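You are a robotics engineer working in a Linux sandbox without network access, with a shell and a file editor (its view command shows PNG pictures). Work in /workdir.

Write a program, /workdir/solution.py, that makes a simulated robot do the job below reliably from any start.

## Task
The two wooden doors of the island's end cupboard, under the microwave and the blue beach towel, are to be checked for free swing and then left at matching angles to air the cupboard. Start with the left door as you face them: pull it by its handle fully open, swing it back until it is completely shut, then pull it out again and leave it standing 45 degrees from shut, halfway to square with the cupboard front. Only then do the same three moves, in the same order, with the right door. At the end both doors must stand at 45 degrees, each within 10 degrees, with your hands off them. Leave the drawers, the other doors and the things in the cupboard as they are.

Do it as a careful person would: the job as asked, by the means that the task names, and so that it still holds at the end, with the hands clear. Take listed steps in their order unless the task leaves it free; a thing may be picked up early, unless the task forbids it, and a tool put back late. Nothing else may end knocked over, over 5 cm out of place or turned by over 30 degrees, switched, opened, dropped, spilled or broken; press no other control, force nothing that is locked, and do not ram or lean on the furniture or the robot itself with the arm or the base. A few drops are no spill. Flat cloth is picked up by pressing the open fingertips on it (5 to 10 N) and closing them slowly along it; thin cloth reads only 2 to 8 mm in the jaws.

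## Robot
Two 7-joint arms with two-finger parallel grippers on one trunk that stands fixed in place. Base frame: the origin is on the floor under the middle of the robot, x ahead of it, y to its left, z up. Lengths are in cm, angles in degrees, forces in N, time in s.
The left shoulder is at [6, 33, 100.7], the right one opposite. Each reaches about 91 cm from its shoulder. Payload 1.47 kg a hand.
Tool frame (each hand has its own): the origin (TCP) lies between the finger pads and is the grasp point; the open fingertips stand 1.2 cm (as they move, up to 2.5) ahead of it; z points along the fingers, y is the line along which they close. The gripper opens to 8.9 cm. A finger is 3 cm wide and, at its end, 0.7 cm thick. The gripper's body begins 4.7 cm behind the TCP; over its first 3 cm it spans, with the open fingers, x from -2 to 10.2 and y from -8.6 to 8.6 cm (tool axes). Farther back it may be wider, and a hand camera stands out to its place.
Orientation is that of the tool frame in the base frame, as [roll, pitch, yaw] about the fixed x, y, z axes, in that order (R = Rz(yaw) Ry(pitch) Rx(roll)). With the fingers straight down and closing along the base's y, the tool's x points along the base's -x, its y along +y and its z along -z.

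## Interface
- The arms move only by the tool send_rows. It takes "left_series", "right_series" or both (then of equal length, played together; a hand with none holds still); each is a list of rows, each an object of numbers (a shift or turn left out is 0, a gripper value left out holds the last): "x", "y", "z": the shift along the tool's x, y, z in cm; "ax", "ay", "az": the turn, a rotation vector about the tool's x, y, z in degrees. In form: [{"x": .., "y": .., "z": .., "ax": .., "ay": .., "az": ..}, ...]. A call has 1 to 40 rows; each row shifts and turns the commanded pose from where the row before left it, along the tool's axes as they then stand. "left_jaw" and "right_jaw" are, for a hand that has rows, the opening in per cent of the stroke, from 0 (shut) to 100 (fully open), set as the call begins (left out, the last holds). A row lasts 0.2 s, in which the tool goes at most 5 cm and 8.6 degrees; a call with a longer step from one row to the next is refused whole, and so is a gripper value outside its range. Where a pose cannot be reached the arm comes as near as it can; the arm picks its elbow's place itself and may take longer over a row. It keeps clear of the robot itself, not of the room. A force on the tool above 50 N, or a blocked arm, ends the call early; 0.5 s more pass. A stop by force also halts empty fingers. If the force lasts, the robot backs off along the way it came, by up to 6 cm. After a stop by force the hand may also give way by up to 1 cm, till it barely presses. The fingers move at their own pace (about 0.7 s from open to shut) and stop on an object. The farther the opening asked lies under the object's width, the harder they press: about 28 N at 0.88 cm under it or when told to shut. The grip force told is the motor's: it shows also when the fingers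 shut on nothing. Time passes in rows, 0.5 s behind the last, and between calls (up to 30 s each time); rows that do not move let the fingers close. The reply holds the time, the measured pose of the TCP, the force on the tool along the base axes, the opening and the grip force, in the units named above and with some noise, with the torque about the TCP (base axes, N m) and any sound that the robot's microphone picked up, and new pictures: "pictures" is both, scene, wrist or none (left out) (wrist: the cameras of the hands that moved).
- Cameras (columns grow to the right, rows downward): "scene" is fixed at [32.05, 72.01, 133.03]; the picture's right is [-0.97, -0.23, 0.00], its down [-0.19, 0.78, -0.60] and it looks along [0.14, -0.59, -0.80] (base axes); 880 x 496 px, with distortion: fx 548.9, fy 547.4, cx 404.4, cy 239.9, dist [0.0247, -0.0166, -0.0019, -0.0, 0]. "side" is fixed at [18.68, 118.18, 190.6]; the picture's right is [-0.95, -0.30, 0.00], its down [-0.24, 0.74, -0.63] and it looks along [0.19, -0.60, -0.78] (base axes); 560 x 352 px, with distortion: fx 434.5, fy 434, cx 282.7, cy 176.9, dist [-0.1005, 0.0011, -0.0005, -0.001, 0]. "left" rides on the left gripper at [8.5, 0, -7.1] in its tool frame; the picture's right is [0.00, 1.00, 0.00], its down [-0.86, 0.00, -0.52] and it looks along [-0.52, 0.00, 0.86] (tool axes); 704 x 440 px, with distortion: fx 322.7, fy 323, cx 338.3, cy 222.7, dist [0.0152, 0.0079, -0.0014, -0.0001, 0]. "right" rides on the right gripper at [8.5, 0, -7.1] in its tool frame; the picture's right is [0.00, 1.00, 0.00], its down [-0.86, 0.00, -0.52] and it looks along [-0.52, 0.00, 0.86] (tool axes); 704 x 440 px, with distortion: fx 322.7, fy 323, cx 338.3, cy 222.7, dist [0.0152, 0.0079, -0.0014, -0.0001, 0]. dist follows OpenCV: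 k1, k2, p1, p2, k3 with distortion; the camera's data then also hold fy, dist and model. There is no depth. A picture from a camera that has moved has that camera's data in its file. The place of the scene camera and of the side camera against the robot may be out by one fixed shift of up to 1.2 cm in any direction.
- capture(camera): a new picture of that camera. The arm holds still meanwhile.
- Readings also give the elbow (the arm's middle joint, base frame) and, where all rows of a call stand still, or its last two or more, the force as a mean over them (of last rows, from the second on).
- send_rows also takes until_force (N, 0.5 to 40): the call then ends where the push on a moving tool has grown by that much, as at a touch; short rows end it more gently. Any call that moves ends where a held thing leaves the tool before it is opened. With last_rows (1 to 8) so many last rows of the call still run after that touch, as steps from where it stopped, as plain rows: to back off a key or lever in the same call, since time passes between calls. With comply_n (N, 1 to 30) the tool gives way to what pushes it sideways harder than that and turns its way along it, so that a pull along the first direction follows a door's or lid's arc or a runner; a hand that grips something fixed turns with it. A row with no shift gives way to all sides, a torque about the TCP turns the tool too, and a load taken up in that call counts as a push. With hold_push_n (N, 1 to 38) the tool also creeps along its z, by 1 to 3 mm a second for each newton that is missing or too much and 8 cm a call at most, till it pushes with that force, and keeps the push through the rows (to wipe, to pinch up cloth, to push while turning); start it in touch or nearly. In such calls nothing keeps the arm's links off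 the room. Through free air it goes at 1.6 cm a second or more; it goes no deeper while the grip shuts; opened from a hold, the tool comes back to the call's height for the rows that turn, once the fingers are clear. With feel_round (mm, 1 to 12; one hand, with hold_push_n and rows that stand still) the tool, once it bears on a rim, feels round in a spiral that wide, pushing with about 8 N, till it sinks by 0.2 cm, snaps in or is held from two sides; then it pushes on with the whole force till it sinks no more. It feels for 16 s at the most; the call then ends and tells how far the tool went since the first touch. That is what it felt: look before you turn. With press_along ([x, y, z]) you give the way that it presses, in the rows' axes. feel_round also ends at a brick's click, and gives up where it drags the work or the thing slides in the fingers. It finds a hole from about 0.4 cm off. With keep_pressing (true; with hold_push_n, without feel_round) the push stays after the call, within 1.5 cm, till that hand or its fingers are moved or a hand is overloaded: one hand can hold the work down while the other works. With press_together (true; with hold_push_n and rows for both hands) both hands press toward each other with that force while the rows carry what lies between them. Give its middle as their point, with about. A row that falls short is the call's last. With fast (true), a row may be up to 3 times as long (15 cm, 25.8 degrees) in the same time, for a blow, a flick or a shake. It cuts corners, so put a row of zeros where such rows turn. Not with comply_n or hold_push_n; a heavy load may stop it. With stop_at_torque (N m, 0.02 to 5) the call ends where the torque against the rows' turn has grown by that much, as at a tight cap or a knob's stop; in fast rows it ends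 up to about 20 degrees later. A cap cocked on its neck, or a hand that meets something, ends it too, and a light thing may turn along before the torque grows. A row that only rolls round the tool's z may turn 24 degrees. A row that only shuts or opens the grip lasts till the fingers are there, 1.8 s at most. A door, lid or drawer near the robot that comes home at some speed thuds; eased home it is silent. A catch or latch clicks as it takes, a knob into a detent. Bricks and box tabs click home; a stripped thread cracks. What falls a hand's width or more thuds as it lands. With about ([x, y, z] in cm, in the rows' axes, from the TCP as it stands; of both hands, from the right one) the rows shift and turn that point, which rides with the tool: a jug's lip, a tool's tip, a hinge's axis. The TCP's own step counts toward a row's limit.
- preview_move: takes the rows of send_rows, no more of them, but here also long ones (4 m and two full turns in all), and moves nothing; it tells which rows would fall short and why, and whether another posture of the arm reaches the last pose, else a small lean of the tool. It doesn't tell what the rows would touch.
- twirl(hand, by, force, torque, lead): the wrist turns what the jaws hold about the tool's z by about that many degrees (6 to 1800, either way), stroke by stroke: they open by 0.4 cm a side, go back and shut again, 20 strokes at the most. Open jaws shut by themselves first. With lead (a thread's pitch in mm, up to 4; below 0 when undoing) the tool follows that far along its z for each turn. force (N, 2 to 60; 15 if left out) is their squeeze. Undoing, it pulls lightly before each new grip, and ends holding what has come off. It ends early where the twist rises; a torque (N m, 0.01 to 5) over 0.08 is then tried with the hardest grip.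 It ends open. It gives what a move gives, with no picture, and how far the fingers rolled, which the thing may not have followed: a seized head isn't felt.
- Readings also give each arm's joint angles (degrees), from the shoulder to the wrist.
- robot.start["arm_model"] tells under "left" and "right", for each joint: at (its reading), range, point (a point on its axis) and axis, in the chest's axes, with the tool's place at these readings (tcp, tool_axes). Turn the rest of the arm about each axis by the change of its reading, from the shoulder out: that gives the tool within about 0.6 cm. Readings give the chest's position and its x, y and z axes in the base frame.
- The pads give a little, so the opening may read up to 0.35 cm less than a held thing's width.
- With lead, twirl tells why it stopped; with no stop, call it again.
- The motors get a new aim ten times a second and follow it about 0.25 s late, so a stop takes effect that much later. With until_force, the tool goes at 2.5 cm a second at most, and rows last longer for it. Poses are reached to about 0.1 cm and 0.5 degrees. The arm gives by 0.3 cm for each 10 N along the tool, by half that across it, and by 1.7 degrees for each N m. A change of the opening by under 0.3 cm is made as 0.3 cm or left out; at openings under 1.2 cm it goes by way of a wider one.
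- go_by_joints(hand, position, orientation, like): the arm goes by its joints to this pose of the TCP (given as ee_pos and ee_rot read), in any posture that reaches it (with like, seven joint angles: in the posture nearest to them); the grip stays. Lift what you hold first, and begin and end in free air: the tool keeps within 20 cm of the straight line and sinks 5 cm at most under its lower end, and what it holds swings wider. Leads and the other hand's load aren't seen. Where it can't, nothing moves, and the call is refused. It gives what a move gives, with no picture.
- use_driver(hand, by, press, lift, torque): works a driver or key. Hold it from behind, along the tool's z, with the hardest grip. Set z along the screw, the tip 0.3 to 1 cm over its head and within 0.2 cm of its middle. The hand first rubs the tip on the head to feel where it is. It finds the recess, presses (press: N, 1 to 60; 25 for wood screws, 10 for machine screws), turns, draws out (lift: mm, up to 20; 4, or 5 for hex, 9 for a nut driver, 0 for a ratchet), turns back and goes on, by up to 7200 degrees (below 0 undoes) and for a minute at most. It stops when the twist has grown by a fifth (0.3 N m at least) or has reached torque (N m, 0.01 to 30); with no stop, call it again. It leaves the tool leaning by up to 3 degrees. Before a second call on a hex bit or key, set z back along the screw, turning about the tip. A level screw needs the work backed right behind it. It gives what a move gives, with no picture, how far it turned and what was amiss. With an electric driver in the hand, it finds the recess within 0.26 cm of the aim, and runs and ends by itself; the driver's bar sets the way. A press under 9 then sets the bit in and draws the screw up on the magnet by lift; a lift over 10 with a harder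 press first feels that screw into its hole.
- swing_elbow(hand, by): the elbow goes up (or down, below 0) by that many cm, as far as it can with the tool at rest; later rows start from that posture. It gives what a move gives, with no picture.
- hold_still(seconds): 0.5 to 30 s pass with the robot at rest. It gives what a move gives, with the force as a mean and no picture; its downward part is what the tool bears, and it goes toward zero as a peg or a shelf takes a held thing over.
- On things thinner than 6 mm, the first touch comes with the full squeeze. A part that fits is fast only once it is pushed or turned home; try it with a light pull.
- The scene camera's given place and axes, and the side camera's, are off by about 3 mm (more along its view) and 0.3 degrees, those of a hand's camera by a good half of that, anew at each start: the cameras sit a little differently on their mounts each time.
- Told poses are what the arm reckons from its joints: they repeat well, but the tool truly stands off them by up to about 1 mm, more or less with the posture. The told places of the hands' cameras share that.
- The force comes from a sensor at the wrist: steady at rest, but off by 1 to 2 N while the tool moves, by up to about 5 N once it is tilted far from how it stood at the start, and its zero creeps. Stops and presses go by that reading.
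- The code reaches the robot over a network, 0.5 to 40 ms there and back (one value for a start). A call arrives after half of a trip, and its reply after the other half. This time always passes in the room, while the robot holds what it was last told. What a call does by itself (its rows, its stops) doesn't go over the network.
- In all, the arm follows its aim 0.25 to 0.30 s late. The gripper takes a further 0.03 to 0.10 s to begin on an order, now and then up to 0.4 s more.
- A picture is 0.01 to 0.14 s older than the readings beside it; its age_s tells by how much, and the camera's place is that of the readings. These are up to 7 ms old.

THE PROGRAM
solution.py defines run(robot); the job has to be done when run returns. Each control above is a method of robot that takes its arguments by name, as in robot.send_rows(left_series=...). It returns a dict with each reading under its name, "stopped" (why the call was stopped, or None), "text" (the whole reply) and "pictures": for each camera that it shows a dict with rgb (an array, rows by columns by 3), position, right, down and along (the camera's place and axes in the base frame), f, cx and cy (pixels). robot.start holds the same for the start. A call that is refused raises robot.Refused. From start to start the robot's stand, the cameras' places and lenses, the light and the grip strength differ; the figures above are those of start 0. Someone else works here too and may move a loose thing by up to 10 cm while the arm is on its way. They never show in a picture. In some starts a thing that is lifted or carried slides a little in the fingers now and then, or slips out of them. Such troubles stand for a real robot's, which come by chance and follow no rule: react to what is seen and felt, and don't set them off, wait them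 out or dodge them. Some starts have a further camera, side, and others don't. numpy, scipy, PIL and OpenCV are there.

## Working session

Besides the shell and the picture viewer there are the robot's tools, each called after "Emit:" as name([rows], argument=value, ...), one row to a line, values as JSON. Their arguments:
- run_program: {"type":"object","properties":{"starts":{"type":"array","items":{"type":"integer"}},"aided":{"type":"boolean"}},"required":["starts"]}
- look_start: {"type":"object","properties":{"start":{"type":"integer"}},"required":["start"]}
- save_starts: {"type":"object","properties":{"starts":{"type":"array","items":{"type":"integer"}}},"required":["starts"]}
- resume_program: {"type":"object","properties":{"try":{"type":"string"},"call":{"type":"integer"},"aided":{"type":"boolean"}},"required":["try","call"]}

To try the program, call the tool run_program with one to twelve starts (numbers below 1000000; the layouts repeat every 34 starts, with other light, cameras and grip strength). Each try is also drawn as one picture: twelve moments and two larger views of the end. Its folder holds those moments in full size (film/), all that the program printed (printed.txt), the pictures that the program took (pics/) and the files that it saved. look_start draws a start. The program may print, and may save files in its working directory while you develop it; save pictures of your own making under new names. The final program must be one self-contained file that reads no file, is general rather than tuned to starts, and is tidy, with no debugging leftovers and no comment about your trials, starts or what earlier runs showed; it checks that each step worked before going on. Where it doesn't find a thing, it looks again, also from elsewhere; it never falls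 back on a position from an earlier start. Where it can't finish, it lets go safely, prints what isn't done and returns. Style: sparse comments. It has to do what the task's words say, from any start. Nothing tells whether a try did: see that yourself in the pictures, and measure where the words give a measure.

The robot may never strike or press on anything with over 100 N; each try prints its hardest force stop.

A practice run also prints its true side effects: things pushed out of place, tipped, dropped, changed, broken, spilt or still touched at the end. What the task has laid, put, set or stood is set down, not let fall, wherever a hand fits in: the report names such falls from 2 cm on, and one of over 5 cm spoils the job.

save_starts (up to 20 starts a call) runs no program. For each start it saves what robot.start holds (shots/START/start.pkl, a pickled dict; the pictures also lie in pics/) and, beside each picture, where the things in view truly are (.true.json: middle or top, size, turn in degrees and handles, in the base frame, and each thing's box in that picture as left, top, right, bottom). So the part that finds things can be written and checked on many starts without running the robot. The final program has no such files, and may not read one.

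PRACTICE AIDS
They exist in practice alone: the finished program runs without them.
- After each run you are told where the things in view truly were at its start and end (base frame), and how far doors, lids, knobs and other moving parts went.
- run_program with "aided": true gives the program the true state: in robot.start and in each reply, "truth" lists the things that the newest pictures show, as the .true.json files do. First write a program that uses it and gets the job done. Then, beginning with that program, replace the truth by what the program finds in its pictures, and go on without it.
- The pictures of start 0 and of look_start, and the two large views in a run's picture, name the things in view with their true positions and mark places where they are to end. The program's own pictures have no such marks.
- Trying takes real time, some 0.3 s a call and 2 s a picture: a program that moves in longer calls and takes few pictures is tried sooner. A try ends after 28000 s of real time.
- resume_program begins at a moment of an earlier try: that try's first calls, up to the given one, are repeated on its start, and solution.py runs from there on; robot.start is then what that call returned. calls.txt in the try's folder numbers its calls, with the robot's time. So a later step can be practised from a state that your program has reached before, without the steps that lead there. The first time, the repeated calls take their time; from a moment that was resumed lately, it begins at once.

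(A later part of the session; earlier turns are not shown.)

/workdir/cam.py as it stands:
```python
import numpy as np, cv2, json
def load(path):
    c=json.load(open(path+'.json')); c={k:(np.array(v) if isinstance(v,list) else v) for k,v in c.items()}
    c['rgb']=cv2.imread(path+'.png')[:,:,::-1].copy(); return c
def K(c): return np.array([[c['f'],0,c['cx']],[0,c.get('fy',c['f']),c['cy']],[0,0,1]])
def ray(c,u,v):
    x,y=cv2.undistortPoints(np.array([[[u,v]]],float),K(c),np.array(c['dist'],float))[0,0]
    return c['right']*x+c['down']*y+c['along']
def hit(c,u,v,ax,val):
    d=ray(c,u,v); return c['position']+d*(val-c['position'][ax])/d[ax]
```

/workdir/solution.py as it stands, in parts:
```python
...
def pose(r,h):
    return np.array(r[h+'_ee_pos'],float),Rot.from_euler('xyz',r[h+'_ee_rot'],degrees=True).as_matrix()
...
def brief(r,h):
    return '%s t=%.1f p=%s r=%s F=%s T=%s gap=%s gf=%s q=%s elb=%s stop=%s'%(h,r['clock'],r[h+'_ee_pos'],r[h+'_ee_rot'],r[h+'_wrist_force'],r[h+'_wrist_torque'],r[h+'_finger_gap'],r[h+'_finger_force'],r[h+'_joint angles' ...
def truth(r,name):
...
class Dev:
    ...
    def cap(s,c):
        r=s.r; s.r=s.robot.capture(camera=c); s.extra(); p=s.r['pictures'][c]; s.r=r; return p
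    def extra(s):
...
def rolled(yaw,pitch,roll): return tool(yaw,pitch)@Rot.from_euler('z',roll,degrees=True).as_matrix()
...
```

View /workdir/view/a.png

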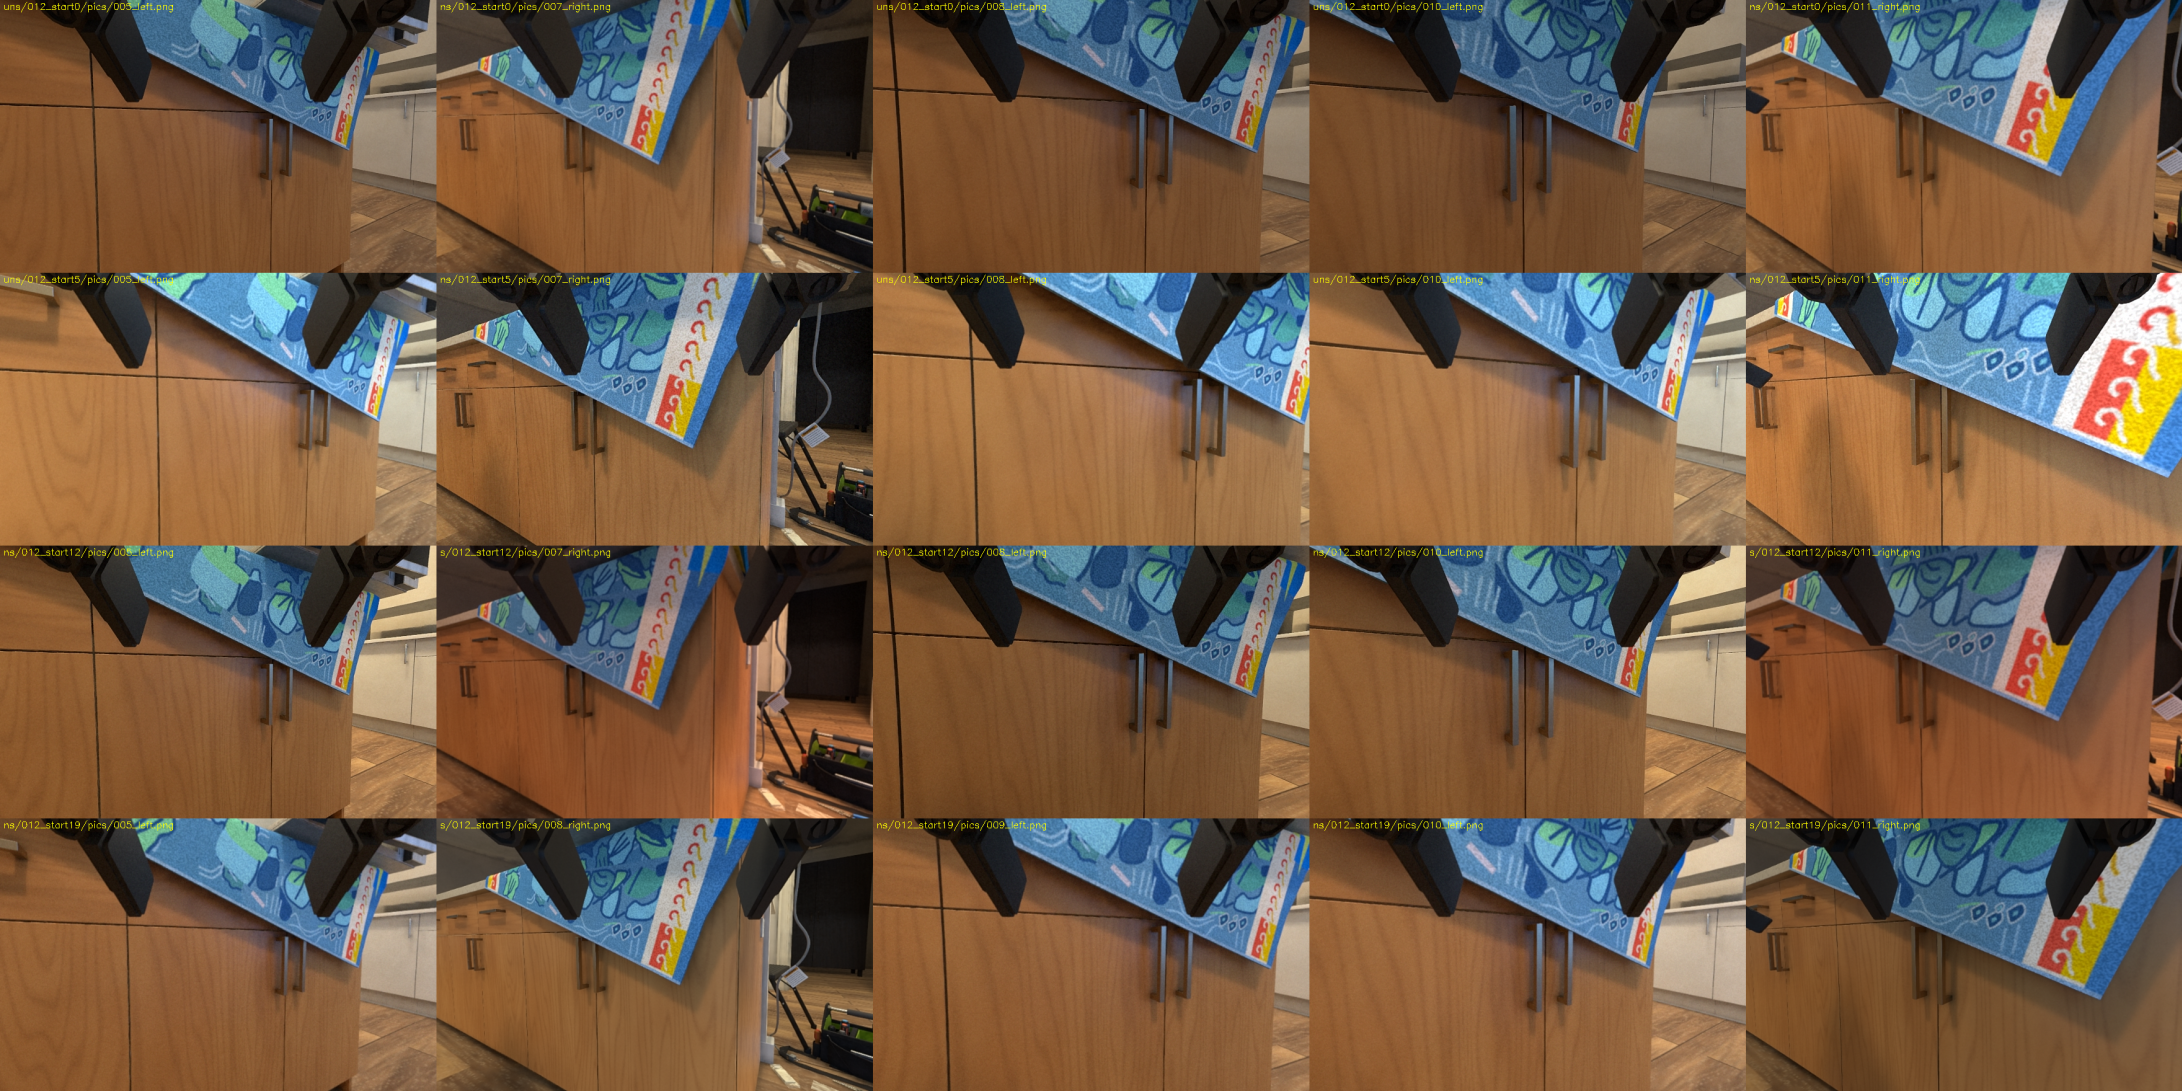

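```bash
cd /workdir && cat > vis.py <<'E'
import cv2
import numpy as np
from scipy import ndimage

UP = np.array([0.0, 0.0, 1.0])
BAR = 1.2


def project(view, points):
    d = points - view['position']
    depth = np.maximum(d @ view['along'], 1e-3)
    x = np.clip(d @ view['right'] / depth, -2, 2)
    y = np.clip(d @ view['down'] / depth, -2, 2)
    k1, k2, p1, p2, k3 = view.get('dist', np.zeros(5))
    r2 = x * x + y * y
    k = 1 + r2 * (k1 + r2 * (k2 + r2 * k3))
    u = x * k + 2 * p1 * x * y + p2 * (r2 + 2 * x * x)
    v = y * k + 2 * p2 * x * y + p1 * (r2 + 2 * y * y)
    return view['cx'] + view['f'] * u, view['cy'] + view.get('fy', view['f']) * v


def sample(view, image, points):
    """The image's values at points in the room; nan outside the picture."""
    u, v = project(view, points)
    return ndimage.map_coordinates(image, [v, u], order=1, cval=np.nan)


def uprights(spots, heights):
    return spots[..., None, :] @ np.eye(2, 3) + np.asarray(heights)[:, None] * UP


def grid(a, b):
    return np.stack(np.meshgrid(a, b, indexing='ij'), -1)


def logs(view):
    return np.log(cv2.GaussianBlur(view['rgb'].astype(np.float32), (0, 0), 0.8) + 8)


def find_seams(views):
    """Dark upright lines that the views agree on, as floor points from right to left."""
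    lines = [cv2.morphologyEx(cv2.blur(logs(v).mean(2), (1, 5)), cv2.MORPH_BLACKHAT,
                              np.ones((1, 11))) for v in views]
    heights = np.arange(34, 47, 2.0)

    def score(spots, images):
        dark = np.array([sample(v, im, uprights(spots, heights)).mean(-1)
                         for v, im in zip(views, images)])
        seen = np.isfinite(dark).sum(0)
        mean = np.nansum(np.log(dark + 0.01), 0) / np.maximum(seen, 1)
        return np.where(seen >= 3, np.exp(mean), 0)

    spots = grid(np.arange(60, 100, 0.25), np.arange(-45, 70, 0.25))
    rough = score(spots, [ndimage.maximum_filter(im, (1, 3)) for im in lines])
    peaks = (rough == ndimage.maximum_filter(rough, 41)) & (rough > 0.1)
    near = grid(np.arange(-1, 1, 0.04), np.arange(-1, 1, 0.04)).reshape(-1, 2)
    seams = []
    for spot in spots[peaks]:
        fine = score(spot + near, lines)
        seams.append((spot + near[fine.argmax()], fine.max()))
    return sorted(seams, key=lambda s: s[0][1])
E
cat > tv.py <<'E'
from vis import *; from cam import load; import glob,sys,time,json,re
np.set_printoptions(precision=2,suppress=True,linewidth=170)
def data(d):
    fs=[f[:-4] for f in sorted(glob.glob(d+'/pics/*_left.png')+glob.glob(d+'/pics/*_right.png')) if '/000_' not in f]
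    st=int(d.split('start')[1])%34
    sh=(0,0) if st in(0,3,6,9,12,15) else (-5,-5) if st in (1,4,7,10,13,16,18) else (-5,-10) if st in (5,8,14,21) else (0,-5)
    return [load(f) for f in fs],np.array(sh)
if __name__=='__main__':
  for d in sorted(glob.glob('runs/012_*')):
    V,sh=data(d); t=time.time()
    print(d[9:],[(str(p-sh),round(float(s),2)) for p,s in find_seams(V)],round(time.time()-t,1))
E
python tv.py
```

```text
start0 [('[79.79  7.42]', 0.5), ('[66.5  19.83]', 0.11), ('[84.3  50.21]', 0.1), ('[99.97 58.24]', 0.09)] 0.7
start1 [('[95.62 -5.42]', 0.09), ('[79.96  7.33]', 0.36), ('[97.13 55.63]', 0.09)] 0.6
start12 [('[79.92  7.37]', 0.43), ('[66.55 19.79]', 0.12), ('[99.85 58.16]', 0.09)] 0.6
start19 [('[79.87  6.87]', 0.35), ('[66.21 21.21]', 0.13), ('[80.96 49.42]', 0.12), ('[98.01 54.59]', 0.09)] 0.6
start2 [('[79.96  7.37]', 0.31), ('[65.96 21.88]', 0.12), ('[83.95 49.5 ]', 0.09)] 0.5
start22 [('[79.71  7.17]', 0.35), ('[66.04 21.59]', 0.12), ('[72.49 33.8 ]', 0.07), ('[83.83 49.46]', 0.09)] 0.6
start3 [('[80.12  7.04]', 0.43), ('[66.78 19.38]', 0.09), ('[84.46 49.92]', 0.1), ('[98.34 57.46]', 0.09)] 0.6
start5 [('[101.96 -33.54]', 0.09), ('[93.25 -5.04]', 0.09), ('[80.21  7.46]', 0.41), ('[73.17 16.58]', 0.09), ('[69.82 26.85]', 0.08), ('[83.54 49.25]', 0.11)] 0.5
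```

```bash
cd /workdir && python - <<'E'
s=open('vis.py').read()
s=s[:s.index('def find_seams')]+'''
def agreement(readings, needed):
    """Geometric mean over the first axis, or 0 where too few readings exist."""
    seen = np.isfinite(readings).sum(0)
    mean = np.nansum(np.log(readings + 0.01), 0) / np.maximum(seen, 1)
    return np.where(seen >= needed, np.exp(mean), 0)


def find_seam(views, lines, around, needed):
    """The floor point, among those given, of the dark upright line that the views agree on."""
    def score(spots, images):
        readings = []
        for view, image in zip(views, images):
            dark = sample(view, image, uprights(spots, SEAM_HEIGHTS)).mean(-1)
            ahead, aside = (spots - view['position'][:2]).T
            readings.append(np.where(np.abs(aside) < 1.5 * ahead, dark, np.nan))
        return agreement(np.array(readings), needed)

    spot = around[score(around, [ndimage.maximum_filter(im, (1, 3)) for im in lines]).argmax()]
    near = spot + grid(np.arange(-1.5, 1.5, 0.04), np.arange(-1, 1, 0.04))
    fine = score(near, lines)
    print('   seam', near[fine.argmax()], fine.max())
    return near[fine.argmax()] if fine.max() > 0.15 else None


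def find_bars(views, lines, middle, left, out):
    """Two bars mirrored about the seam: their stand-off, distance from it, foot and head."""
    shifts = np.arange(-0.8, 0.8, 0.04)
    edges, centres = [], []
    for view, line in zip(views, lines):
        smooth = cv2.blur(logs(view), (1, 5))
        edges.append(np.linalg.norm(np.gradient(smooth, axis=1), axis=2))
        spots = middle + shifts[:, None] * left
        dark = sample(view, line, uprights(spots, SEAM_HEIGHTS)).mean(-1)
        centres.append(spots[np.nanargmax(dark)] if np.isfinite(dark).any() else middle)

    def score(sizes, heights, sides):
        readings = []
        for view, edge, centre in zip(views, edges, centres):
            for side in sides:
                for rim in (-BAR / 2, BAR / 2):
                    spots = centre + (sizes[:, :1] + BAR / 2) * out + (side * sizes[:, 1:] + rim) * left
                    readings.append(sample(view, edge, uprights(spots, heights)))
        return agreement(np.array(readings), 4 * len(sides))

    sizes = grid(np.arange(1.5, 5, 0.1), np.arange(2, 8, 0.1))
    both = ndimage.uniform_filter1d(score(sizes, np.arange(40, 80.0), (1, -1)), 11, axis=1)
    best = both.max(1).argmax()
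    heights = np.arange(35, 85, 0.2)
    along = ndimage.median_filter(score(sizes[best:best + 1], heights, (1,))[0], 9)
    runs, count = ndimage.label(along > 0.5 * both.max())
    print('   bars', both.max(), np.median(both.max(1)), sizes[best], along[::10].round(2))
    if both.max() < 0.04 or count == 0:
        return None
    span = heights[runs == np.bincount(runs)[1:].argmax() + 1]
    return (*sizes[best], span[0], span[-1]) if 10 < span[-1] - span[0] < 25 else None


def find_front(views):
    lines = [cv2.morphologyEx(cv2.blur(logs(v).mean(2), (1, 5)), cv2.MORPH_BLACKHAT,
                              np.ones((1, 11))) for v in views]
    middle = find_seam(views, lines, grid(np.arange(60, 95, 0.25), np.arange(-25, 25, 0.25)), 4)
    if middle is None:
        return None
    hinge = find_seam(views, lines, middle + grid(np.arange(-8, 8, 0.25), np.arange(28, 58, 0.25)), 2)
    if hinge is None:
        return None
    width = np.linalg.norm(hinge - middle)
    left = (hinge - middle) / width
    out = np.array([-left[1], left[0]])
    bars = find_bars(views, lines, middle, left, out)
    return middle, hinge, bars
'''
s=s.replace("np.stack(np.meshgrid(a, b, indexing='ij'), -1)","np.stack(np.meshgrid(a, b, indexing='ij'), -1).reshape(-1, 2)").replace("BAR = 1.2","BAR = 1.2\nSEAM_HEIGHTS = np.arange(36, 47, 2.0)")
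open('vis.py','w').write(s)
t=open('tv.py').read()
t=t[:t.index("    print(d[9:]")]+"    m,h,b=find_front(V); print(d[9:],m-sh,h-sh,np.array(b),round(time.time()-t,1))\n"
open('tv.py','w').write(t)
E
python tv.py
```

```text
   seam [79.81  7.42] 0.49390240257311435
   seam [86.93 50.38] 0.1114331195969316Traceback (most recent call last):
  File "/workdir/tv.py", line 11, in <module>
    m,h,b=find_front(V); print(d[9:],m-sh,h-sh,np.array(b),round(time.time()-t,1))
    ^^^^^
TypeError: cannot unpack non-iterable NoneType object
```

```bash
cd /workdir && cat > t2.py <<'E'
from tv import *
for d in ('runs/012_start0','runs/012_start5','runs/012_start19'):
    V,sh=data(d)
    for v in V:
        im=cv2.morphologyEx(cv2.blur(logs(v).mean(2), (1, 5)), cv2.MORPH_BLACKHAT,np.ones((1, 11)))
        ys=np.arange(47,52,.1); P=uprights(np.c_[ys*0+80,ys]+sh,np.arange(36,64,2.))
        r=sample(v,im,P); m=np.nanmean(r,1) if np.isfinite(r).any() else ys*0
        k=np.nanargmax(m); print(d[9:],v['position'],ys[k].round(2),r[k])
E
python t2.py 2>/dev/null
```

```text
start0 [36.81 47.36 65.03] 49.9 [ nan 0.62 0.53 0.53 0.71 0.66 0.63 0.59 0.54 0.71 0.64 0.58 0.6  0.7 ]
start0 [ 36.8  -47.33  65.  ] 50.3 [0.07 0.12 0.05 0.13 0.13 0.1  0.13 0.04 0.08 0.09 0.04 0.13 0.08 0.15]
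start0 [42.06 34.08 63.04] 49.9 [ nan  nan  nan 1.12 1.11 1.31 1.22 1.3  1.2  1.19 1.3  1.31 1.31 1.21]
start0 [45.98 25.63 62.97] 47.0 [nan nan nan nan nan nan nan nan nan nan nan nan nan nan]
start0 [ 44.78 -27.22  63.02] 50.5 [0.1  0.07 0.16 0.11 0.13 0.15 0.15 0.13 0.11 0.16 0.16 0.11 0.19 0.12]
start5 [36.79 47.3  65.06] 49.9 [0.66 0.57 0.59 0.7  0.62 0.63 0.73 0.59 0.72 0.72 0.68 0.48 0.64 0.78]
start5 [ 36.76 -47.33  65.05] 49.9 [0.15 0.09 0.12 0.13 0.16 0.24 0.18 0.17 0.11 0.12 0.09 0.17 0.16 0.25]
start5 [42.14 34.   62.94] 49.9 [ nan  nan  nan 0.74 0.86 0.76 0.92 0.86 0.91 0.81 0.83 0.86 0.83 0.81]
start5 [45.99 25.54 63.07] 47.0 [nan nan nan nan nan nan nan nan nan nan nan nan nan nan]
start5 [ 44.77 -27.34  63.03] 49.9 [0.2  0.29 0.31 0.15 0.12 0.2  0.2  0.33 0.24 0.28 0.2  0.31 0.18 0.22]
start19 [36.79 47.25 64.95] 49.5 [0.6  0.44 0.43 0.44 0.45 0.68 0.55 0.55 0.49 0.52 0.47 0.51 0.66 0.59]
start19 [ 36.73 -47.24  65.02] 48.5 [0.07 0.15 0.12 0.09 0.11 0.14 0.13 0.12 0.15 0.05 0.18 0.06 0.12 0.09]
start19 [42.14 33.94 63.07] 49.5 [ nan  nan 0.87 0.98 0.83 0.84 0.94 1.02 0.99 0.91 0.91 0.96 0.9  0.89]
start19 [45.95 25.56 63.05] 47.0 [nan nan nan nan nan nan nan nan nan nan nan nan nan nan]
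start19 [ 44.75 -27.32  63.01] 49.1 [0.18 0.17 0.14 0.1  0.13 0.25 0.2  0.2  0.18 0.15 0.14 0.16 0.15 0.21]
```

```bash
cd /workdir && sed -i 's/np.arange(36, 47, 2.0)/np.arange(42, 48.0)/' vis.py && python tv.py
```

```text
   seam [79.81  7.38] 0.4886489714578636
   seam [80.16 49.96] 0.9011498528187588
   bars 0.29140752345695176 0.07810437870675649 [2.9 3.7] [0.03 0.04 0.03 0.03 0.03 0.03 0.04 0.04 0.2  0.22 0.23 0.25 0.27 0.34 0.37 0.43 0.08 0.03 0.06 0.05 0.09 0.08 0.03 0.05 0.06]
start0 [79.81  7.38] [80.16 49.96] [ 2.9  3.7 49.8 65.6] 0.5
   seam [74.98  2.29] 0.38236689840249627
   seam [76.01 45.04] 0.2176606278896364
   bars 0.2964596027916888 0.07020460798332888 [2.4 3.1] [0.04 0.05 0.06 0.05 0.05 0.05 0.05 0.06 0.17 0.25 0.27 0.3  0.35 0.41 0.49 0.44 0.1  0.04 0.06 0.04 0.05 0.11 0.06 0.06 0.07]
start1 [79.98  7.29] [81.01 50.04] [ 2.4  3.1 50.2 66. ] 0.5
   seam [79.94  7.33] 0.42042947168936484
   seam [80.08 49.87] 0.9049704577517973
   bars 0.30242965660241655 0.07628669159622767 [2.9 3.7] [0.03 0.04 0.04 0.03 0.03 0.03 0.04 0.04 0.21 0.23 0.25 0.26 0.29 0.34 0.38 0.44 0.09 0.03 0.07 0.04 0.09 0.11 0.04 0.06 0.06]
start12 [79.94  7.33] [80.08 49.87] [ 2.9  3.7 49.8 65.8] 0.5
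   seam [79.85  1.83] 0.34059854547201457
   seam [79.96 44.5 ] 0.6887776743175725
   bars 0.29132068681541895 0.0729635737893147 [2.4 3.2] [0.05 0.05 0.05 0.04 0.04 0.04 0.05 0.05 0.16 0.24 0.27 0.3  0.33 0.39 0.4  0.33 0.09 0.03 0.06 0.05 0.07 0.06 0.03 0.05 0.06]
start19 [79.85  6.83] [79.96 49.5 ] [ 2.4  3.2 50.2 66. ] 0.5
   seam [79.94  2.37] 0.3169714666917099
   seam [79.91 44.74] 0.7407539673560564
   bars 0.2561330509583119 0.07443928605983062 [2.9 3.7] [0.05 0.05 0.06 0.04 0.04 0.04 0.05 0.06 0.19 0.19 0.22 0.22 0.26 0.3  0.34 0.37 0.07 0.03 0.07 0.04 0.07 0.07 0.04 0.06 0.07]
start2 [79.94  7.37] [79.91 49.74] [ 2.9  3.7 50.  66.2] 0.5
   seam [79.69  2.17] 0.3571317572241503
   seam [80.05 44.67] 0.6170826231419634
   bars 0.28376923431028783 0.07153593695740337 [2.3 3.2] [0.05 0.05 0.05 0.04 0.04 0.04 0.04 0.05 0.18 0.24 0.26 0.29 0.31 0.38 0.41 0.36 0.09 0.03 0.05 0.05 0.08 0.08 0.04 0.06 0.07]
start22 [79.69  7.17] [80.05 49.67] [ 2.3  3.2 50.  66. ] 0.5
   seam [80.11  7.04] 0.43431125853332964
   seam [79.94 49.7 ] 0.9066136385914452
   bars 0.27090159039353046 0.07261373935164818 [2.8 3.7] [0.04 0.03 0.03 0.02 0.03 0.03 0.03 0.04 0.19 0.2  0.21 0.23 0.26 0.31 0.36 0.39 0.08 0.03 0.08 0.04 0.08 0.09 0.04 0.05 0.07]
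start3 [80.11  7.04] [79.94 49.7 ] [ 2.8  3.7 49.8 65.8] 0.5
   seam [75.23 -2.58] 0.38595791676254027
   seam [74.88 39.96] 0.7646010941388377
   bars 0.32110182105396645 0.07359885985459391 [2.4 3.1] [0.05 0.04 0.05 0.06 0.06 0.06 0.05 0.05 0.16 0.22 0.22 0.25 0.3  0.38 0.44 0.38 0.09 0.04 0.06 0.09 0.04 0.04 0.04 0.03 0.04]
start5 [80.23  7.42] [79.88 49.96] [ 2.4  3.1 50.6 66. ] 0.5
```

```bash
cd /workdir && sed -i "s/('runs\/012_start0','runs\/012_start5','runs\/012_start19')/('runs\/012_start1',)/" t2.py && python t2.py 2>/dev/null; python - <<'E'
s=open('/workdir/vis.py').read()
s=s.replace('''                for rim in (-BAR / 2, BAR / 2):
                    spots = centre + (sizes[:, :1] + BAR / 2) * out + (side * sizes[:, 1:] + rim) * left
                    readings.append(sample(view, edge, uprights(spots, heights)))
        return agreement(np.array(readings), 4 * len(sides))''','''                axis = centre + sizes[:, :1] * out + side * sizes[:, 1:] * left
                near = np.sign((view['position'][:2] - axis) @ left)[:, None]
                for corner in (out + left, out - left, near * left - out):
                    readings.append(sample(view, edge, uprights(axis + corner * BAR / 2, heights)))
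        return agreement(np.array(readings), 6 * len(sides))''').replace(", along[::10].round(2))",")")
open('/workdir/vis.py','w').write(s)
E
python tv.py | grep -v seam
```

```text
start1 [36.8  47.37 65.07] 49.9 [ nan  nan 0.66 0.52 0.59 0.7  0.75 0.62 0.61 0.6  0.72 0.7  0.7  0.65]
start1 [ 36.72 -47.36  65.02] 49.6 [0.08 0.11 0.04 0.11 0.06 0.17 0.12 0.12 0.1  0.08 0.1  0.03 0.07 0.11]
start1 [42.19 33.95 62.95] 49.9 [ nan  nan  nan  nan 1.22 1.24 1.13 1.15 1.31 1.36 1.25 1.44 1.25 1.32]
start1 [45.93 25.71 63.01] 47.0 [nan nan nan nan nan nan nan nan nan nan nan nan nan nan]
start1 [ 44.77 -27.4   62.94] 50.1 [0.1  0.11 0.14 0.11 0.16 0.13 0.13 0.14 0.16 0.18 0.13 0.15 0.11 0.15]
   bars 0.270765218373892 0.08045804123116704 [3.  3.7]
start0 [79.81  7.38] [80.16 49.96] [ 3.   3.7 50.6 65.6] 0.8
   bars 0.24832804586657575 0.06952745817202112 [3.  3.7]
start1 [79.98  7.29] [81.01 50.04] [ 3.   3.7 50.8 66. ] 0.8
   bars 0.27882175613394333 0.0806542841938318 [3.  3.7]
start12 [79.94  7.33] [80.08 49.87] [ 3.   3.7 50.4 65.8] 0.7
   bars 0.2594098815757762 0.07370584050914503 [3.  3.7]
start19 [79.85  6.83] [79.96 49.5 ] [ 3.   3.7 51.  65.8] 0.7
   bars 0.23415220803338868 0.07465257728745937 [3.  3.7]
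start2 [79.94  7.37] [79.91 49.74] [ 3.   3.7 51.  66. ] 0.7
   bars 0.24792166058088713 0.07277748549214452 [3.  3.7]
start22 [79.69  7.17] [80.05 49.67] [ 3.   3.7 50.8 65.8] 0.8
   bars 0.2545650533288359 0.07701123233949413 [2.9 3.7]
start3 [80.11  7.04] [79.94 49.7 ] [ 2.9  3.7 51.  65.6] 0.7
   bars 0.27085171223527965 0.07132902713185563 [3.  3.7]
start5 [80.23  7.42] [79.88 49.96] [ 3.   3.7 51.2 66. ] 0.6
```

```bash
cd /workdir && cat > main.py <<'E'
"""Swing each door of the end cupboard open and shut, left then right, and leave both at 45 degrees.

The towel hangs in front of the right door and would be shut in by it, so the left hand holds its
hem up meanwhile. Lengths are in cm, angles in degrees, forces in N.
"""
import cv2
import numpy as np
from scipy import ndimage
from scipy.spatial.transform import Rotation

UP = np.array([0.0, 0.0, 1.0])
AIRING_ANGLE = 45
HEM_ANGLE = 40  # the right door holds the towel's hem out at this angle
BAR = 1.2
SEAM_HEIGHTS = np.arange(43, 48.0)
PINCH = 0.9  # from the TCP to the bar's axis when a fingertip meets the door
HANDLE_JAW = 45
SIGN = {'left': 1, 'right': -1}
POSTURE = [-47, 38, 13, 138, 108, 46, 5]  # elbow up, with room in the wrist for a whole swing

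# Poses to look from, as for the left hand: x, y, z, heading, pitch.
READY = (46, 42, 68, -30, 35)
LOOKOUTS = [
    [('left', (46, 50, 65, -25, 37)), ('left', (51, 34, 64, -13, 37)), ('left', (55, 20, 65, -32, 35)),
     ('right', READY), ('right', (54, 22, 66, -30, 35))],
    [('left', (48, 44, 62, -18, 35)), ('left', (50, 30, 62, -20, 35)), ('right', (48, 32, 63, -25, 35))],
    [('left', (45, 56, 64, -35, 40)), ('left', (53, 26, 62, -38, 30)), ('right', (55, 16, 63, -40, 30))],
]


class Unfinished(Exception):
    pass


def spin(angle):
    return Rotation.from_euler('z', angle, degrees=True).as_matrix()


def tool(heading, pitch, roll=0):
    """Fingers along the heading and pitched down; unrolled, the camera is underneath."""
    return Rotation.from_euler('ZYZ', [heading, 90 + pitch, roll], degrees=True).as_matrix()


def steps(start, end, size):
    return np.linspace(start, end, int(np.ceil(abs(end - start) / size)) + 1)[1:]


# ---------------------------------------------------------------- seeing

def project(view, points):
    d = points - view['position']
    depth = np.maximum(d @ view['along'], 1e-3)
    x = np.clip(d @ view['right'] / depth, -2, 2)
    y = np.clip(d @ view['down'] / depth, -2, 2)
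    k1, k2, p1, p2, k3 = view.get('dist', np.zeros(5))
    r2 = x * x + y * y
    k = np.clip(1 + r2 * (k1 + r2 * (k2 + r2 * k3)), 0.7, None)
    u = x * k + 2 * p1 * x * y + p2 * (r2 + 2 * x * x)
    v = y * k + 2 * p2 * x * y + p1 * (r2 + 2 * y * y)
    return view['cx'] + view['f'] * u, view['cy'] + view.get('fy', view['f']) * v


def sample(view, image, points):
    """The image's values at points in the room; nan outside the picture."""
    u, v = project(view, points)
    return ndimage.map_coordinates(image, [v, u], order=1, cval=np.nan)


def grid(first, second, a, b):
    return (np.asarray(a)[:, None, None] * first + np.asarray(b)[:, None] * second).reshape(-1, 3)


def uprights(spots, heights):
    return spots[:, None] + heights[:, None] * UP


def log_colours(view):
    return np.log(cv2.GaussianBlur(view['rgb'].astype(np.float32), (0, 0), 0.8) + 8)


def dark_lines(view):
    grey = cv2.blur(log_colours(view).mean(2), (1, 5))
    return cv2.morphologyEx(grey, cv2.MORPH_BLACKHAT, np.ones((1, 11)))


def upright_edges(view):
    return np.linalg.norm(np.gradient(cv2.blur(log_colours(view), (1, 5)), axis=1), axis=2)


def agreement(readings, needed):
    """The geometric mean of the readings, or 0 where too few of them exist."""
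    seen = np.isfinite(readings).sum(0)
    mean = np.nansum(np.log(np.array(readings) + 0.01), 0) / np.maximum(seen, 1)
    return np.where(seen >= needed, np.exp(mean), 0)


def find_seam(views, centre, depth, width, needed):
    """The foot of the dark upright line, within a patch of floor, that the views best agree on."""
    def score(spots, images):
        readings = []
        for view, image in zip(views, images):
            dark = sample(view, image, uprights(spots, SEAM_HEIGHTS)).mean(1)
            ahead, aside, _ = (spots - view['position']).T
            readings.append(np.where(np.abs(aside) < 1.5 * ahead, dark, np.nan))
        return agreement(readings, needed)

    x, y, _ = np.eye(3)
    lines = [dark_lines(view) for view in views]
    spots = centre + grid(x, y, np.arange(-depth, depth, 0.25), np.arange(-width, width, 0.25))
    rough = spots[score(spots, [ndimage.maximum_filter(im, (1, 3)) for im in lines]).argmax()]
    spots = rough + grid(x, y, np.arange(-2, 2, 0.04), np.arange(-1, 1, 0.04))
    fine = score(spots, lines)
    return spots[fine.argmax()] if fine.max() > 0.17 else None


def find_bars(views, middle, left, out):
    """Two upright bars mirrored about a seam: stand-off, distance from the seam, grip height."""
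    edges = [upright_edges(view) for view in views]
    across = middle + np.arange(-0.8, 0.8, 0.04)[:, None] * left
    centres = []
    for view in views:
        dark = sample(view, dark_lines(view), uprights(across, SEAM_HEIGHTS)).mean(1)
        centres.append(across[np.nanargmax(dark)] if np.isfinite(dark).any() else middle)

    def score(sizes, heights, sides):
        readings = []
        for view, edge, centre in zip(views, edges, centres):
            for side in sides:
                axis = centre + sizes @ [out, side * left, UP]
                near = np.sign((view['position'] - axis) @ left)[:, None]
                for corner in (out + left, out - left, near * left - out):
                    readings.append(sample(view, edge, uprights(axis + corner * BAR / 2, heights)))
        return agreement(readings, 6 * len(sides))

    sizes = grid(*np.eye(3)[:2], np.arange(1.5, 5, 0.1), np.arange(2, 8, 0.1))
    pair = ndimage.uniform_filter1d(score(sizes, np.arange(40, 80.0), (1, -1)), 11, axis=1).max(1)
    best = sizes[[pair.argmax()]]
    heights = np.arange(35, 85, 0.2)
    runs, count = ndimage.label(ndimage.median_filter(score(best, heights, (1,))[0], 9) > pair.max() / 2)
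    if count == 0 or pair.max() < 2 * np.median(pair):
        return None
    foot, head = heights[runs == np.bincount(runs)[1:].argmax() + 1][[0, -1]]
    return (*best[0, :2], foot + 0.62 * (head - foot)) if 10 < head - foot < 25 else None


def find_doors(views):
    """For each side the hinge and the grip point on the handle, and the front's outward normal."""
    middle = find_seam(views, np.array([78.0, 0, 0]), 18, 25, 3)
    outer = None if middle is None else find_seam(views, middle + [0, 43, 0], 8, 15, 2)
    if outer is None:
        return None
    width = np.linalg.norm(outer - middle)
    left = (outer - middle) / width
    out = np.cross(UP, left)
    bars = find_bars(views, middle, left, out)
    if bars is None:
        return None
    stand_off, spacing, height = bars
    return {side: (middle + sign * (width - 0.4) * left,
                   middle + stand_off * out + sign * spacing * left + height * UP, out)
            for side, sign in SIGN.items()}


def find_hem(views, corner, along):
    """Where the towel's lower edge, blue over wood, crosses an upright plane near a door's corner."""
    spots = corner + grid(along, UP, np.arange(-3, 12, 0.1), np.arange(74, 91, 0.1))
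    readings = []
    for view in views:
        colours = log_colours(view)
        blue = cv2.GaussianBlur(np.clip(colours[..., 2] - colours[..., 0] + 0.6, 0, 0.8) / 0.8, (0, 0), 4)
        readings.append(sample(view, blue, spots + UP / 2) - sample(view, blue, spots - UP / 2))
    score = agreement(np.clip(readings, 0, None), len(views))
    return spots[score.argmax()] if score.max() > 0.55 else None


# ---------------------------------------------------------------- moving

class Hand:
    """One arm. Rows are reckoned from the commanded pose, which is kept in self.aim."""

    def __init__(self, robot, side):
        self.robot, self.side = robot, side
        self.read(robot.start)
        self.aim = self.pose

    def read(self, reply):
        def get(name):
            return np.array(reply[f'{self.side}_{name}'], float)

        self.pose = get('ee_pos'), Rotation.from_euler('xyz', get('ee_rot'), degrees=True).as_matrix()
        self.force = get('wrist_force')
        self.gap = float(get('finger_gap'))
        self.text = reply['text']

    def path(self, way, step):
        poses = [self.aim]
        for position, axes in way:
            start, start_axes = poses[-1]
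            turn = Rotation.from_matrix(start_axes.T @ axes).as_rotvec()
            count = int(max(np.linalg.norm(position - start) / step, np.degrees(np.linalg.norm(turn)) / 7)) + 1
            poses += [(start + (position - start) * f, start_axes @ Rotation.from_rotvec(turn * f).as_matrix())
                      for f in np.arange(1, count + 1) / count]
        return poses

    def move(self, way, step=3.5, **options):
        """Go through the poses; True if a force stopped the hand on the way."""
        poses = self.path(way, step)
        for first in range(0, len(poses) - 1, 40):
            part = poses[first:first + 41]
            rows = []
            for (p0, r0), (p1, r1) in zip(part, part[1:]):
                row = [*r0.T @ (p1 - p0), *Rotation.from_matrix(r0.T @ r1).as_rotvec(degrees=True)]
                rows.append(dict(zip(('x', 'y', 'z', 'ax', 'ay', 'az'), map(float, row))))
            reply = self.robot.send_rows(**{f'{self.side}_series': rows}, **options)
            self.read(reply)
            if reply['stopped']:
                passed = self.path(part, 0.03) if 'until_force' in options else [self.pose]
                self.aim = min(passed, key=lambda pose: np.linalg.norm(pose[0] - self.pose[0]))
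                return True
            self.aim = part[-1]
        return False

    def travel(self, *way, step=3.5):
        stopped = self.move(way, step)
        if stopped or np.linalg.norm(self.pose[0] - self.aim[0]) > 1.5:
            self.aim = self.pose
            raise Unfinished(f'the {self.side} hand could not get to {np.round(way[-1][0])}')

    def jaw(self, opening):
        self.read(self.robot.send_rows(**{f'{self.side}_series': [{}], f'{self.side}_jaw': opening}))

    def look(self):
        return self.robot.capture(camera=self.side)['pictures'][self.side]

    def mirrored(self, x, y, z, heading, pitch):
        sign = SIGN[self.side]
        return np.array([x, sign * y, z], float), tool(sign * heading, pitch)

    def draw_in(self):
        """Come back to where the wrist can turn over without sweeping the furniture."""
        (x, y, z), axes = self.aim
        self.move([(np.array([min(x, 42), y, z]), axes), (np.array([40, SIGN[self.side] * 42, 74]), axes)])

    def turn_over(self):
        position, axes = self.mirrored(*READY)
        reply = self.robot.go_by_joints(
            hand=self.side, position=position.tolist(), like=POSTURE,
            orientation=Rotation.from_matrix(axes).as_euler('xyz', degrees=True).tolist())
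        self.read(reply)
        self.aim = self.pose if reply['stopped'] else (position, axes)


class Door:
    """A door, and the hand that works it by its handle."""

    def __init__(self, hand, hinge, grip, out):
        self.hand, self.name, self.sign = hand, f'the {hand.side} door', SIGN[hand.side]
        self.hinge, self.out = hinge, out
        self.height = grip[2]
        self.radius = np.linalg.norm((grip - hinge)[:2])
        self.spoke = (grip - hinge) * [1, 1, 0] / self.radius
        self.facing = np.degrees(np.arctan2(-out[1], -out[0]))
        self.angle, self.pinch, self.drag = 0.0, PINCH, 0.0
        self.zero = np.zeros(3)
        self.held = False

    def turned(self, vector, angle):
        return spin(-self.sign * angle) @ vector

    def grip_pose(self, angle, back):
        # The hand leans about the bar as the door opens, which keeps the wrist within its range.
        lean = np.interp(angle, [0, 40, 100], [30, 15, -10])
        axes = tool(self.facing - self.sign * (angle + lean), 25)
        bar = self.hinge + self.radius * self.turned(self.spoke, angle) + self.height * UP
        return bar - back * axes[:, 2], axes

    def angle_of(self, pose):
        spoke = pose[0] + self.pinch * pose[1][:, 2] - self.hinge
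        angle = np.arctan2(np.cross(self.spoke, spoke)[2], self.spoke @ spoke)
        return -self.sign * np.degrees(angle)

    def take(self):
        hand = self.hand
        hand.jaw(HANDLE_JAW)
        hand.travel(self.grip_pose(self.angle, 12), self.grip_pose(self.angle, 4.5))
        self.zero = hand.force
        hand.move([self.grip_pose(self.angle, 0)], step=0.25, until_force=4)
        bar, axes = self.grip_pose(self.angle, 0)
        self.pinch = (bar - hand.aim[0]) @ axes[:, 2]
        self.held = True
        hand.jaw(0)
        if self.pinch > PINCH + 1 or not self.gripped():
            self.let_go()
        return self.held

    def gripped(self):
        return 0.7 * BAR < self.hand.gap < 1.8 * BAR

    def follow(self, target, size, **options):
        """Carry the handle along its arc, then ease off whatever strains the hinge."""
        hand = self.hand
        way = [self.grip_pose(a, self.pinch) for a in steps(self.angle_of(hand.aim), target, size)]
        stopped = hand.move(way, **options)
        if not self.gripped():
            raise Unfinished(f'the handle of {self.name} slipped out of the fingers')
        self.angle = self.angle_of(hand.pose)
        force = hand.force - self.zero
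        spoke = self.turned(self.spoke, self.angle)
        self.radius += 0.012 * force @ spoke
        self.height += 0.012 * force[2]
        self.load = abs(np.cross(spoke, force)[2])
        return stopped

    def swing(self, target):
        if self.angle < 2:
            self.follow(4, 0.7)
        for angle in steps(self.angle, target, 15):
            if self.follow(angle, 3) or abs(self.angle - angle) > 4:
                raise Unfinished(f'{self.name} sticks at {self.angle:.0f} degrees')
        self.drag = self.load

    def open_fully(self):
        self.swing(88)
        self.follow(106, 0.46, until_force=8)
        for _ in range(4):
            before = self.angle
            if self.follow(before + 12, 0.35, until_force=min(self.drag + 10, 40)) and self.angle < before + 1:
                return
        raise Unfinished(f'{self.name} came to no stop')

    def shut(self):
        self.swing(7)
        clicked = False
        for force in (12, 24, 38):
            stopped = self.follow(-2.5, 0.3, until_force=force)
            clicked = clicked or 'click' in self.hand.text
            if stopped and self.angle < (1.5 if clicked else 0.4):
                return True
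        return False

    def let_go(self):
        if self.held:
            self.held = False
            self.hand.jaw(HANDLE_JAW)
            position, axes = self.hand.aim
            self.hand.move([(position - 10 * axes[:, 2], axes)], step=2)


class Towel:
    """The flap that hangs before the right door, and the hand that holds it up."""

    def __init__(self, hand, door):
        self.hand, self.door = hand, door
        self.left = np.cross(door.out, UP)
        self.middle = door.hinge + (door.radius + 3.5) * self.left
        self.heading = door.facing - 50
        self.held = False

    def wait_aside(self):
        position, axes = self.hand.aim
        self.hand.travel((position * [1, 1, 0] + 82 * UP, axes),
                         (self.middle + 34 * self.door.out + 24 * self.left + 86 * UP, tool(self.heading, 5, 90)))

    def find(self, shift=0):
        """The point of the hem that stands out beside the open door's top corner."""
        door = self.door
        along = door.turned(self.left, door.angle)
        corner = door.hinge + door.turned(self.middle - door.hinge - 5 * door.out, door.angle)
        views = []
        for height, pitch in ((93, 15), (81, 0)):
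            position = corner + (16 + shift) * along - (2 + shift) * door.turned(door.out, door.angle)
            self.hand.travel((position + height * UP, tool(self.heading + 5, pitch, 90)))
            views.append(self.hand.look())
        return find_hem(views, corner, along)

    def lift(self):
        hand = self.hand
        axes = tool(self.heading, 0, 100)
        ahead = axes[:, 2]
        for shift in (0, 3, -2):
            hand.jaw(100)
            hem = self.find(shift)
            if hem is None:
                continue
            hand.travel((hem - 7 * ahead, axes))
            hand.move([(hem + 1.2 * ahead, axes)], step=1.5)
            hand.jaw(0)
            self.level = hem[2]
            if self.gripped():
                hand.move([(hem - 0.5 * ahead + 1.5 * self.door.out + 9.5 * UP, tool(self.heading, 0, 90))], step=2)
            self.held = self.gripped()
            if self.held:
                break
            hand.jaw(100)
            hand.move([(hand.aim[0] - 8 * ahead, hand.aim[1])])
        return self.held

    def gripped(self):
        return self.hand.gap > 0.1

    def lower(self):
        """Draw the flap off the door's top and let it hang before the cupboard."""
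        if not self.held:
            return
        way = [(self.middle + out * self.door.out + left * self.left + (self.level + rise) * UP,
                tool(self.heading, pitch, 90))
               for out, left, rise, pitch in ((24, 0, 6, 5), (18, 2, 0, 15), (14, 1, -4, 20), (30, 16, 4, 10))]
        self.hand.move(way[:-1], step=2)
        self.held = False
        self.hand.jaw(60)
        self.hand.move(way[-1:], step=2)


# ---------------------------------------------------------------- the job

def survey(hands):
    views = []
    for lookouts in LOOKOUTS:
        for side, place in lookouts:
            hands[side].travel(hands[side].mirrored(*place))
            views.append(hands[side].look())
        found = find_doors(views)
        if found:
            hands['right'].travel(hands['right'].mirrored(*READY))
            return {side: Door(hands[side], *found[side]) for side in hands}
    raise Unfinished('the doors and their handles were not found')


def run(robot):
    hands = {side: Hand(robot, side) for side in SIGN}
    for hand in hands.values():
        hand.draw_in()
    for hand in hands.values():
        hand.turn_over()
    doors = survey(hands)
    left, right = doors['left'], doors['right']
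    towel = Towel(hands['left'], right)
    print(left.take(), left.pinch)
    left.open_fully()
    print(left.shut(), left.angle)
    left.swing(AIRING_ANGLE)
    left.let_go()
    towel.wait_aside()
    print(right.take(), right.pinch)
    right.swing(HEM_ANGLE)
    print(towel.lift())
    right.open_fully()
    print(right.shut(), right.angle)
    right.swing(AIRING_ANGLE)
    towel.lower()
    print(towel.find())
    towel.wait_aside()
    right.let_go()
E
cat > devwrap.py <<'E'


_run = run
class _Log:
    def __init__(s, robot):
        s._r = robot; s.start = robot.start; s.Refused = robot.Refused; s.f = open('log.txt', 'w'); s.n = 0
    def __getattr__(s, name):
        def call(**k):
            r = getattr(s._r, name)(**k); s.n += 1
            h = k.get('hand') or k.get('camera') or ('left' if 'left_series' in k else 'right')
            opt = {a: b for a, b in k.items() if a.endswith(('jaw', 'force'))}
            line = '%d %s %s' % (s.n, name[:4], h[0])
            if h + '_ee_pos' in r:
                line += ' n=%d %s t=%.0f p=%s F=%s T=%s gap=%s/%s q=%s' % (len(k.get(h + '_series', [])), list(opt.values()) or '', r['clock'], np.round(r[h + '_ee_pos'], 1).tolist(), r[h + '_wrist_force'], np.round(r[h + '_wrist_torque'], 1).tolist(), r[h + '_finger_gap'], r[('left' if h == 'right' else 'right') + '_finger_gap'], np.round(r[h + '_joint angles']).astype(int).tolist())
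                line = line.replace(', ', ',')
            if r.get('stopped'): line += ' STOP ' + r['stopped'][:75]
            for l in r['text'].split('\n'):
                if not l.startswith(('clock', 'left_', 'right_', 'chest', 'pictures', 'truth', 'taken', 'stopped')) and 'joints allow' not in l: line += ' | ' + l[:120]
            for t in r.get('truth') or []:
                if 'door' in t['name'] and 'button' not in t['name']: line += ' %s=%s' % (t['name'].split()[-2][0].upper(), t['now'])
                if 'towel' in t['name']: line += ' tw=%s%s' % (t['centre'], t['own_corners'][1])
            s.f.write(line + '\n'); s.f.flush()
            return r
        return call
def run(robot):
    _run(_Log(robot))
E
cat main.py devwrap.py > solution.py; python - <<'E'
import sys; sys.path.insert(0,'/workdir')
import main, lib, numpy as np, glob
print(np.abs(main.tool(-30,25,100)-lib.rolled(-30,25,100)).max())
from tv import data
np.set_printoptions(precision=2,suppress=True)
for d in sorted(glob.glob('/workdir/runs/012_*')):
    V,sh=data(d); f=main.find_doors(V); print(d[-7:],[ (f[s][0][:2]-sh,f[s][1]-[*sh,0]) for s in f] if f else None)
from cam import load
P='/workdir/runs/009_start0/pics/'
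for th,a,b in ((36,'048','049'),(40,'051','053'),(43,'055','056'),(46,'059','060')):
    Rz=main.spin(th); print(th,main.find_hem([load(P+a+'_left'),load(P+b+'_left')],np.array([80.1,-34.6,0])+Rz@[5,42,0],Rz@[0,1,0]))
E
```

```text
2.220446049250313e-16
_start0 [(array([80.03, 49.52]), array([76.95, 11.09, 60.02])), (array([ 79.63, -34.76]), array([76.91,  3.69, 60.02]))]
_start1 [(array([80.09, 49.52]), array([77.01, 10.96, 60.3 ])), (array([ 79.91, -35.02]), array([76.99,  3.56, 60.3 ]))]
start12 [(array([80.08, 49.47]), array([76.93, 11.04, 59.95])), (array([ 79.76, -34.81]), array([76.91,  3.64, 59.95]))]
start19 [(array([79.96, 49.1 ]), array([76.88, 10.54, 60.18])), (array([ 79.78, -35.44]), array([76.86,  3.14, 60.18]))]
_start2 [(array([79.89, 49.35]), array([76.92, 11.03, 60.3 ])), (array([ 79.95, -34.69]), array([76.92,  3.63, 60.3 ]))]
start22 [(array([80.04, 49.27]), array([76.74, 10.85, 60.1 ])), (array([ 79.38, -35.01]), array([76.68,  3.45, 60.1 ]))]
_start3 [(array([79.85, 49.27]), array([77.17, 10.72, 60.05])), (array([ 80.33, -35.19]), array([77.21,  3.32, 60.05]))]
_start5 [(array([79.96, 49.52]), array([77.19, 11.1 , 60.38])), (array([ 80.46, -34.68]), array([77.23,  3.7 , 60.38]))]
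36 [55.52  7.74 80.6 ]
40 [53.53  4.85 82.3 ]
43 [52.52  2.31 84.3 ]
46 [53.58 -2.04 84.8 ]
```

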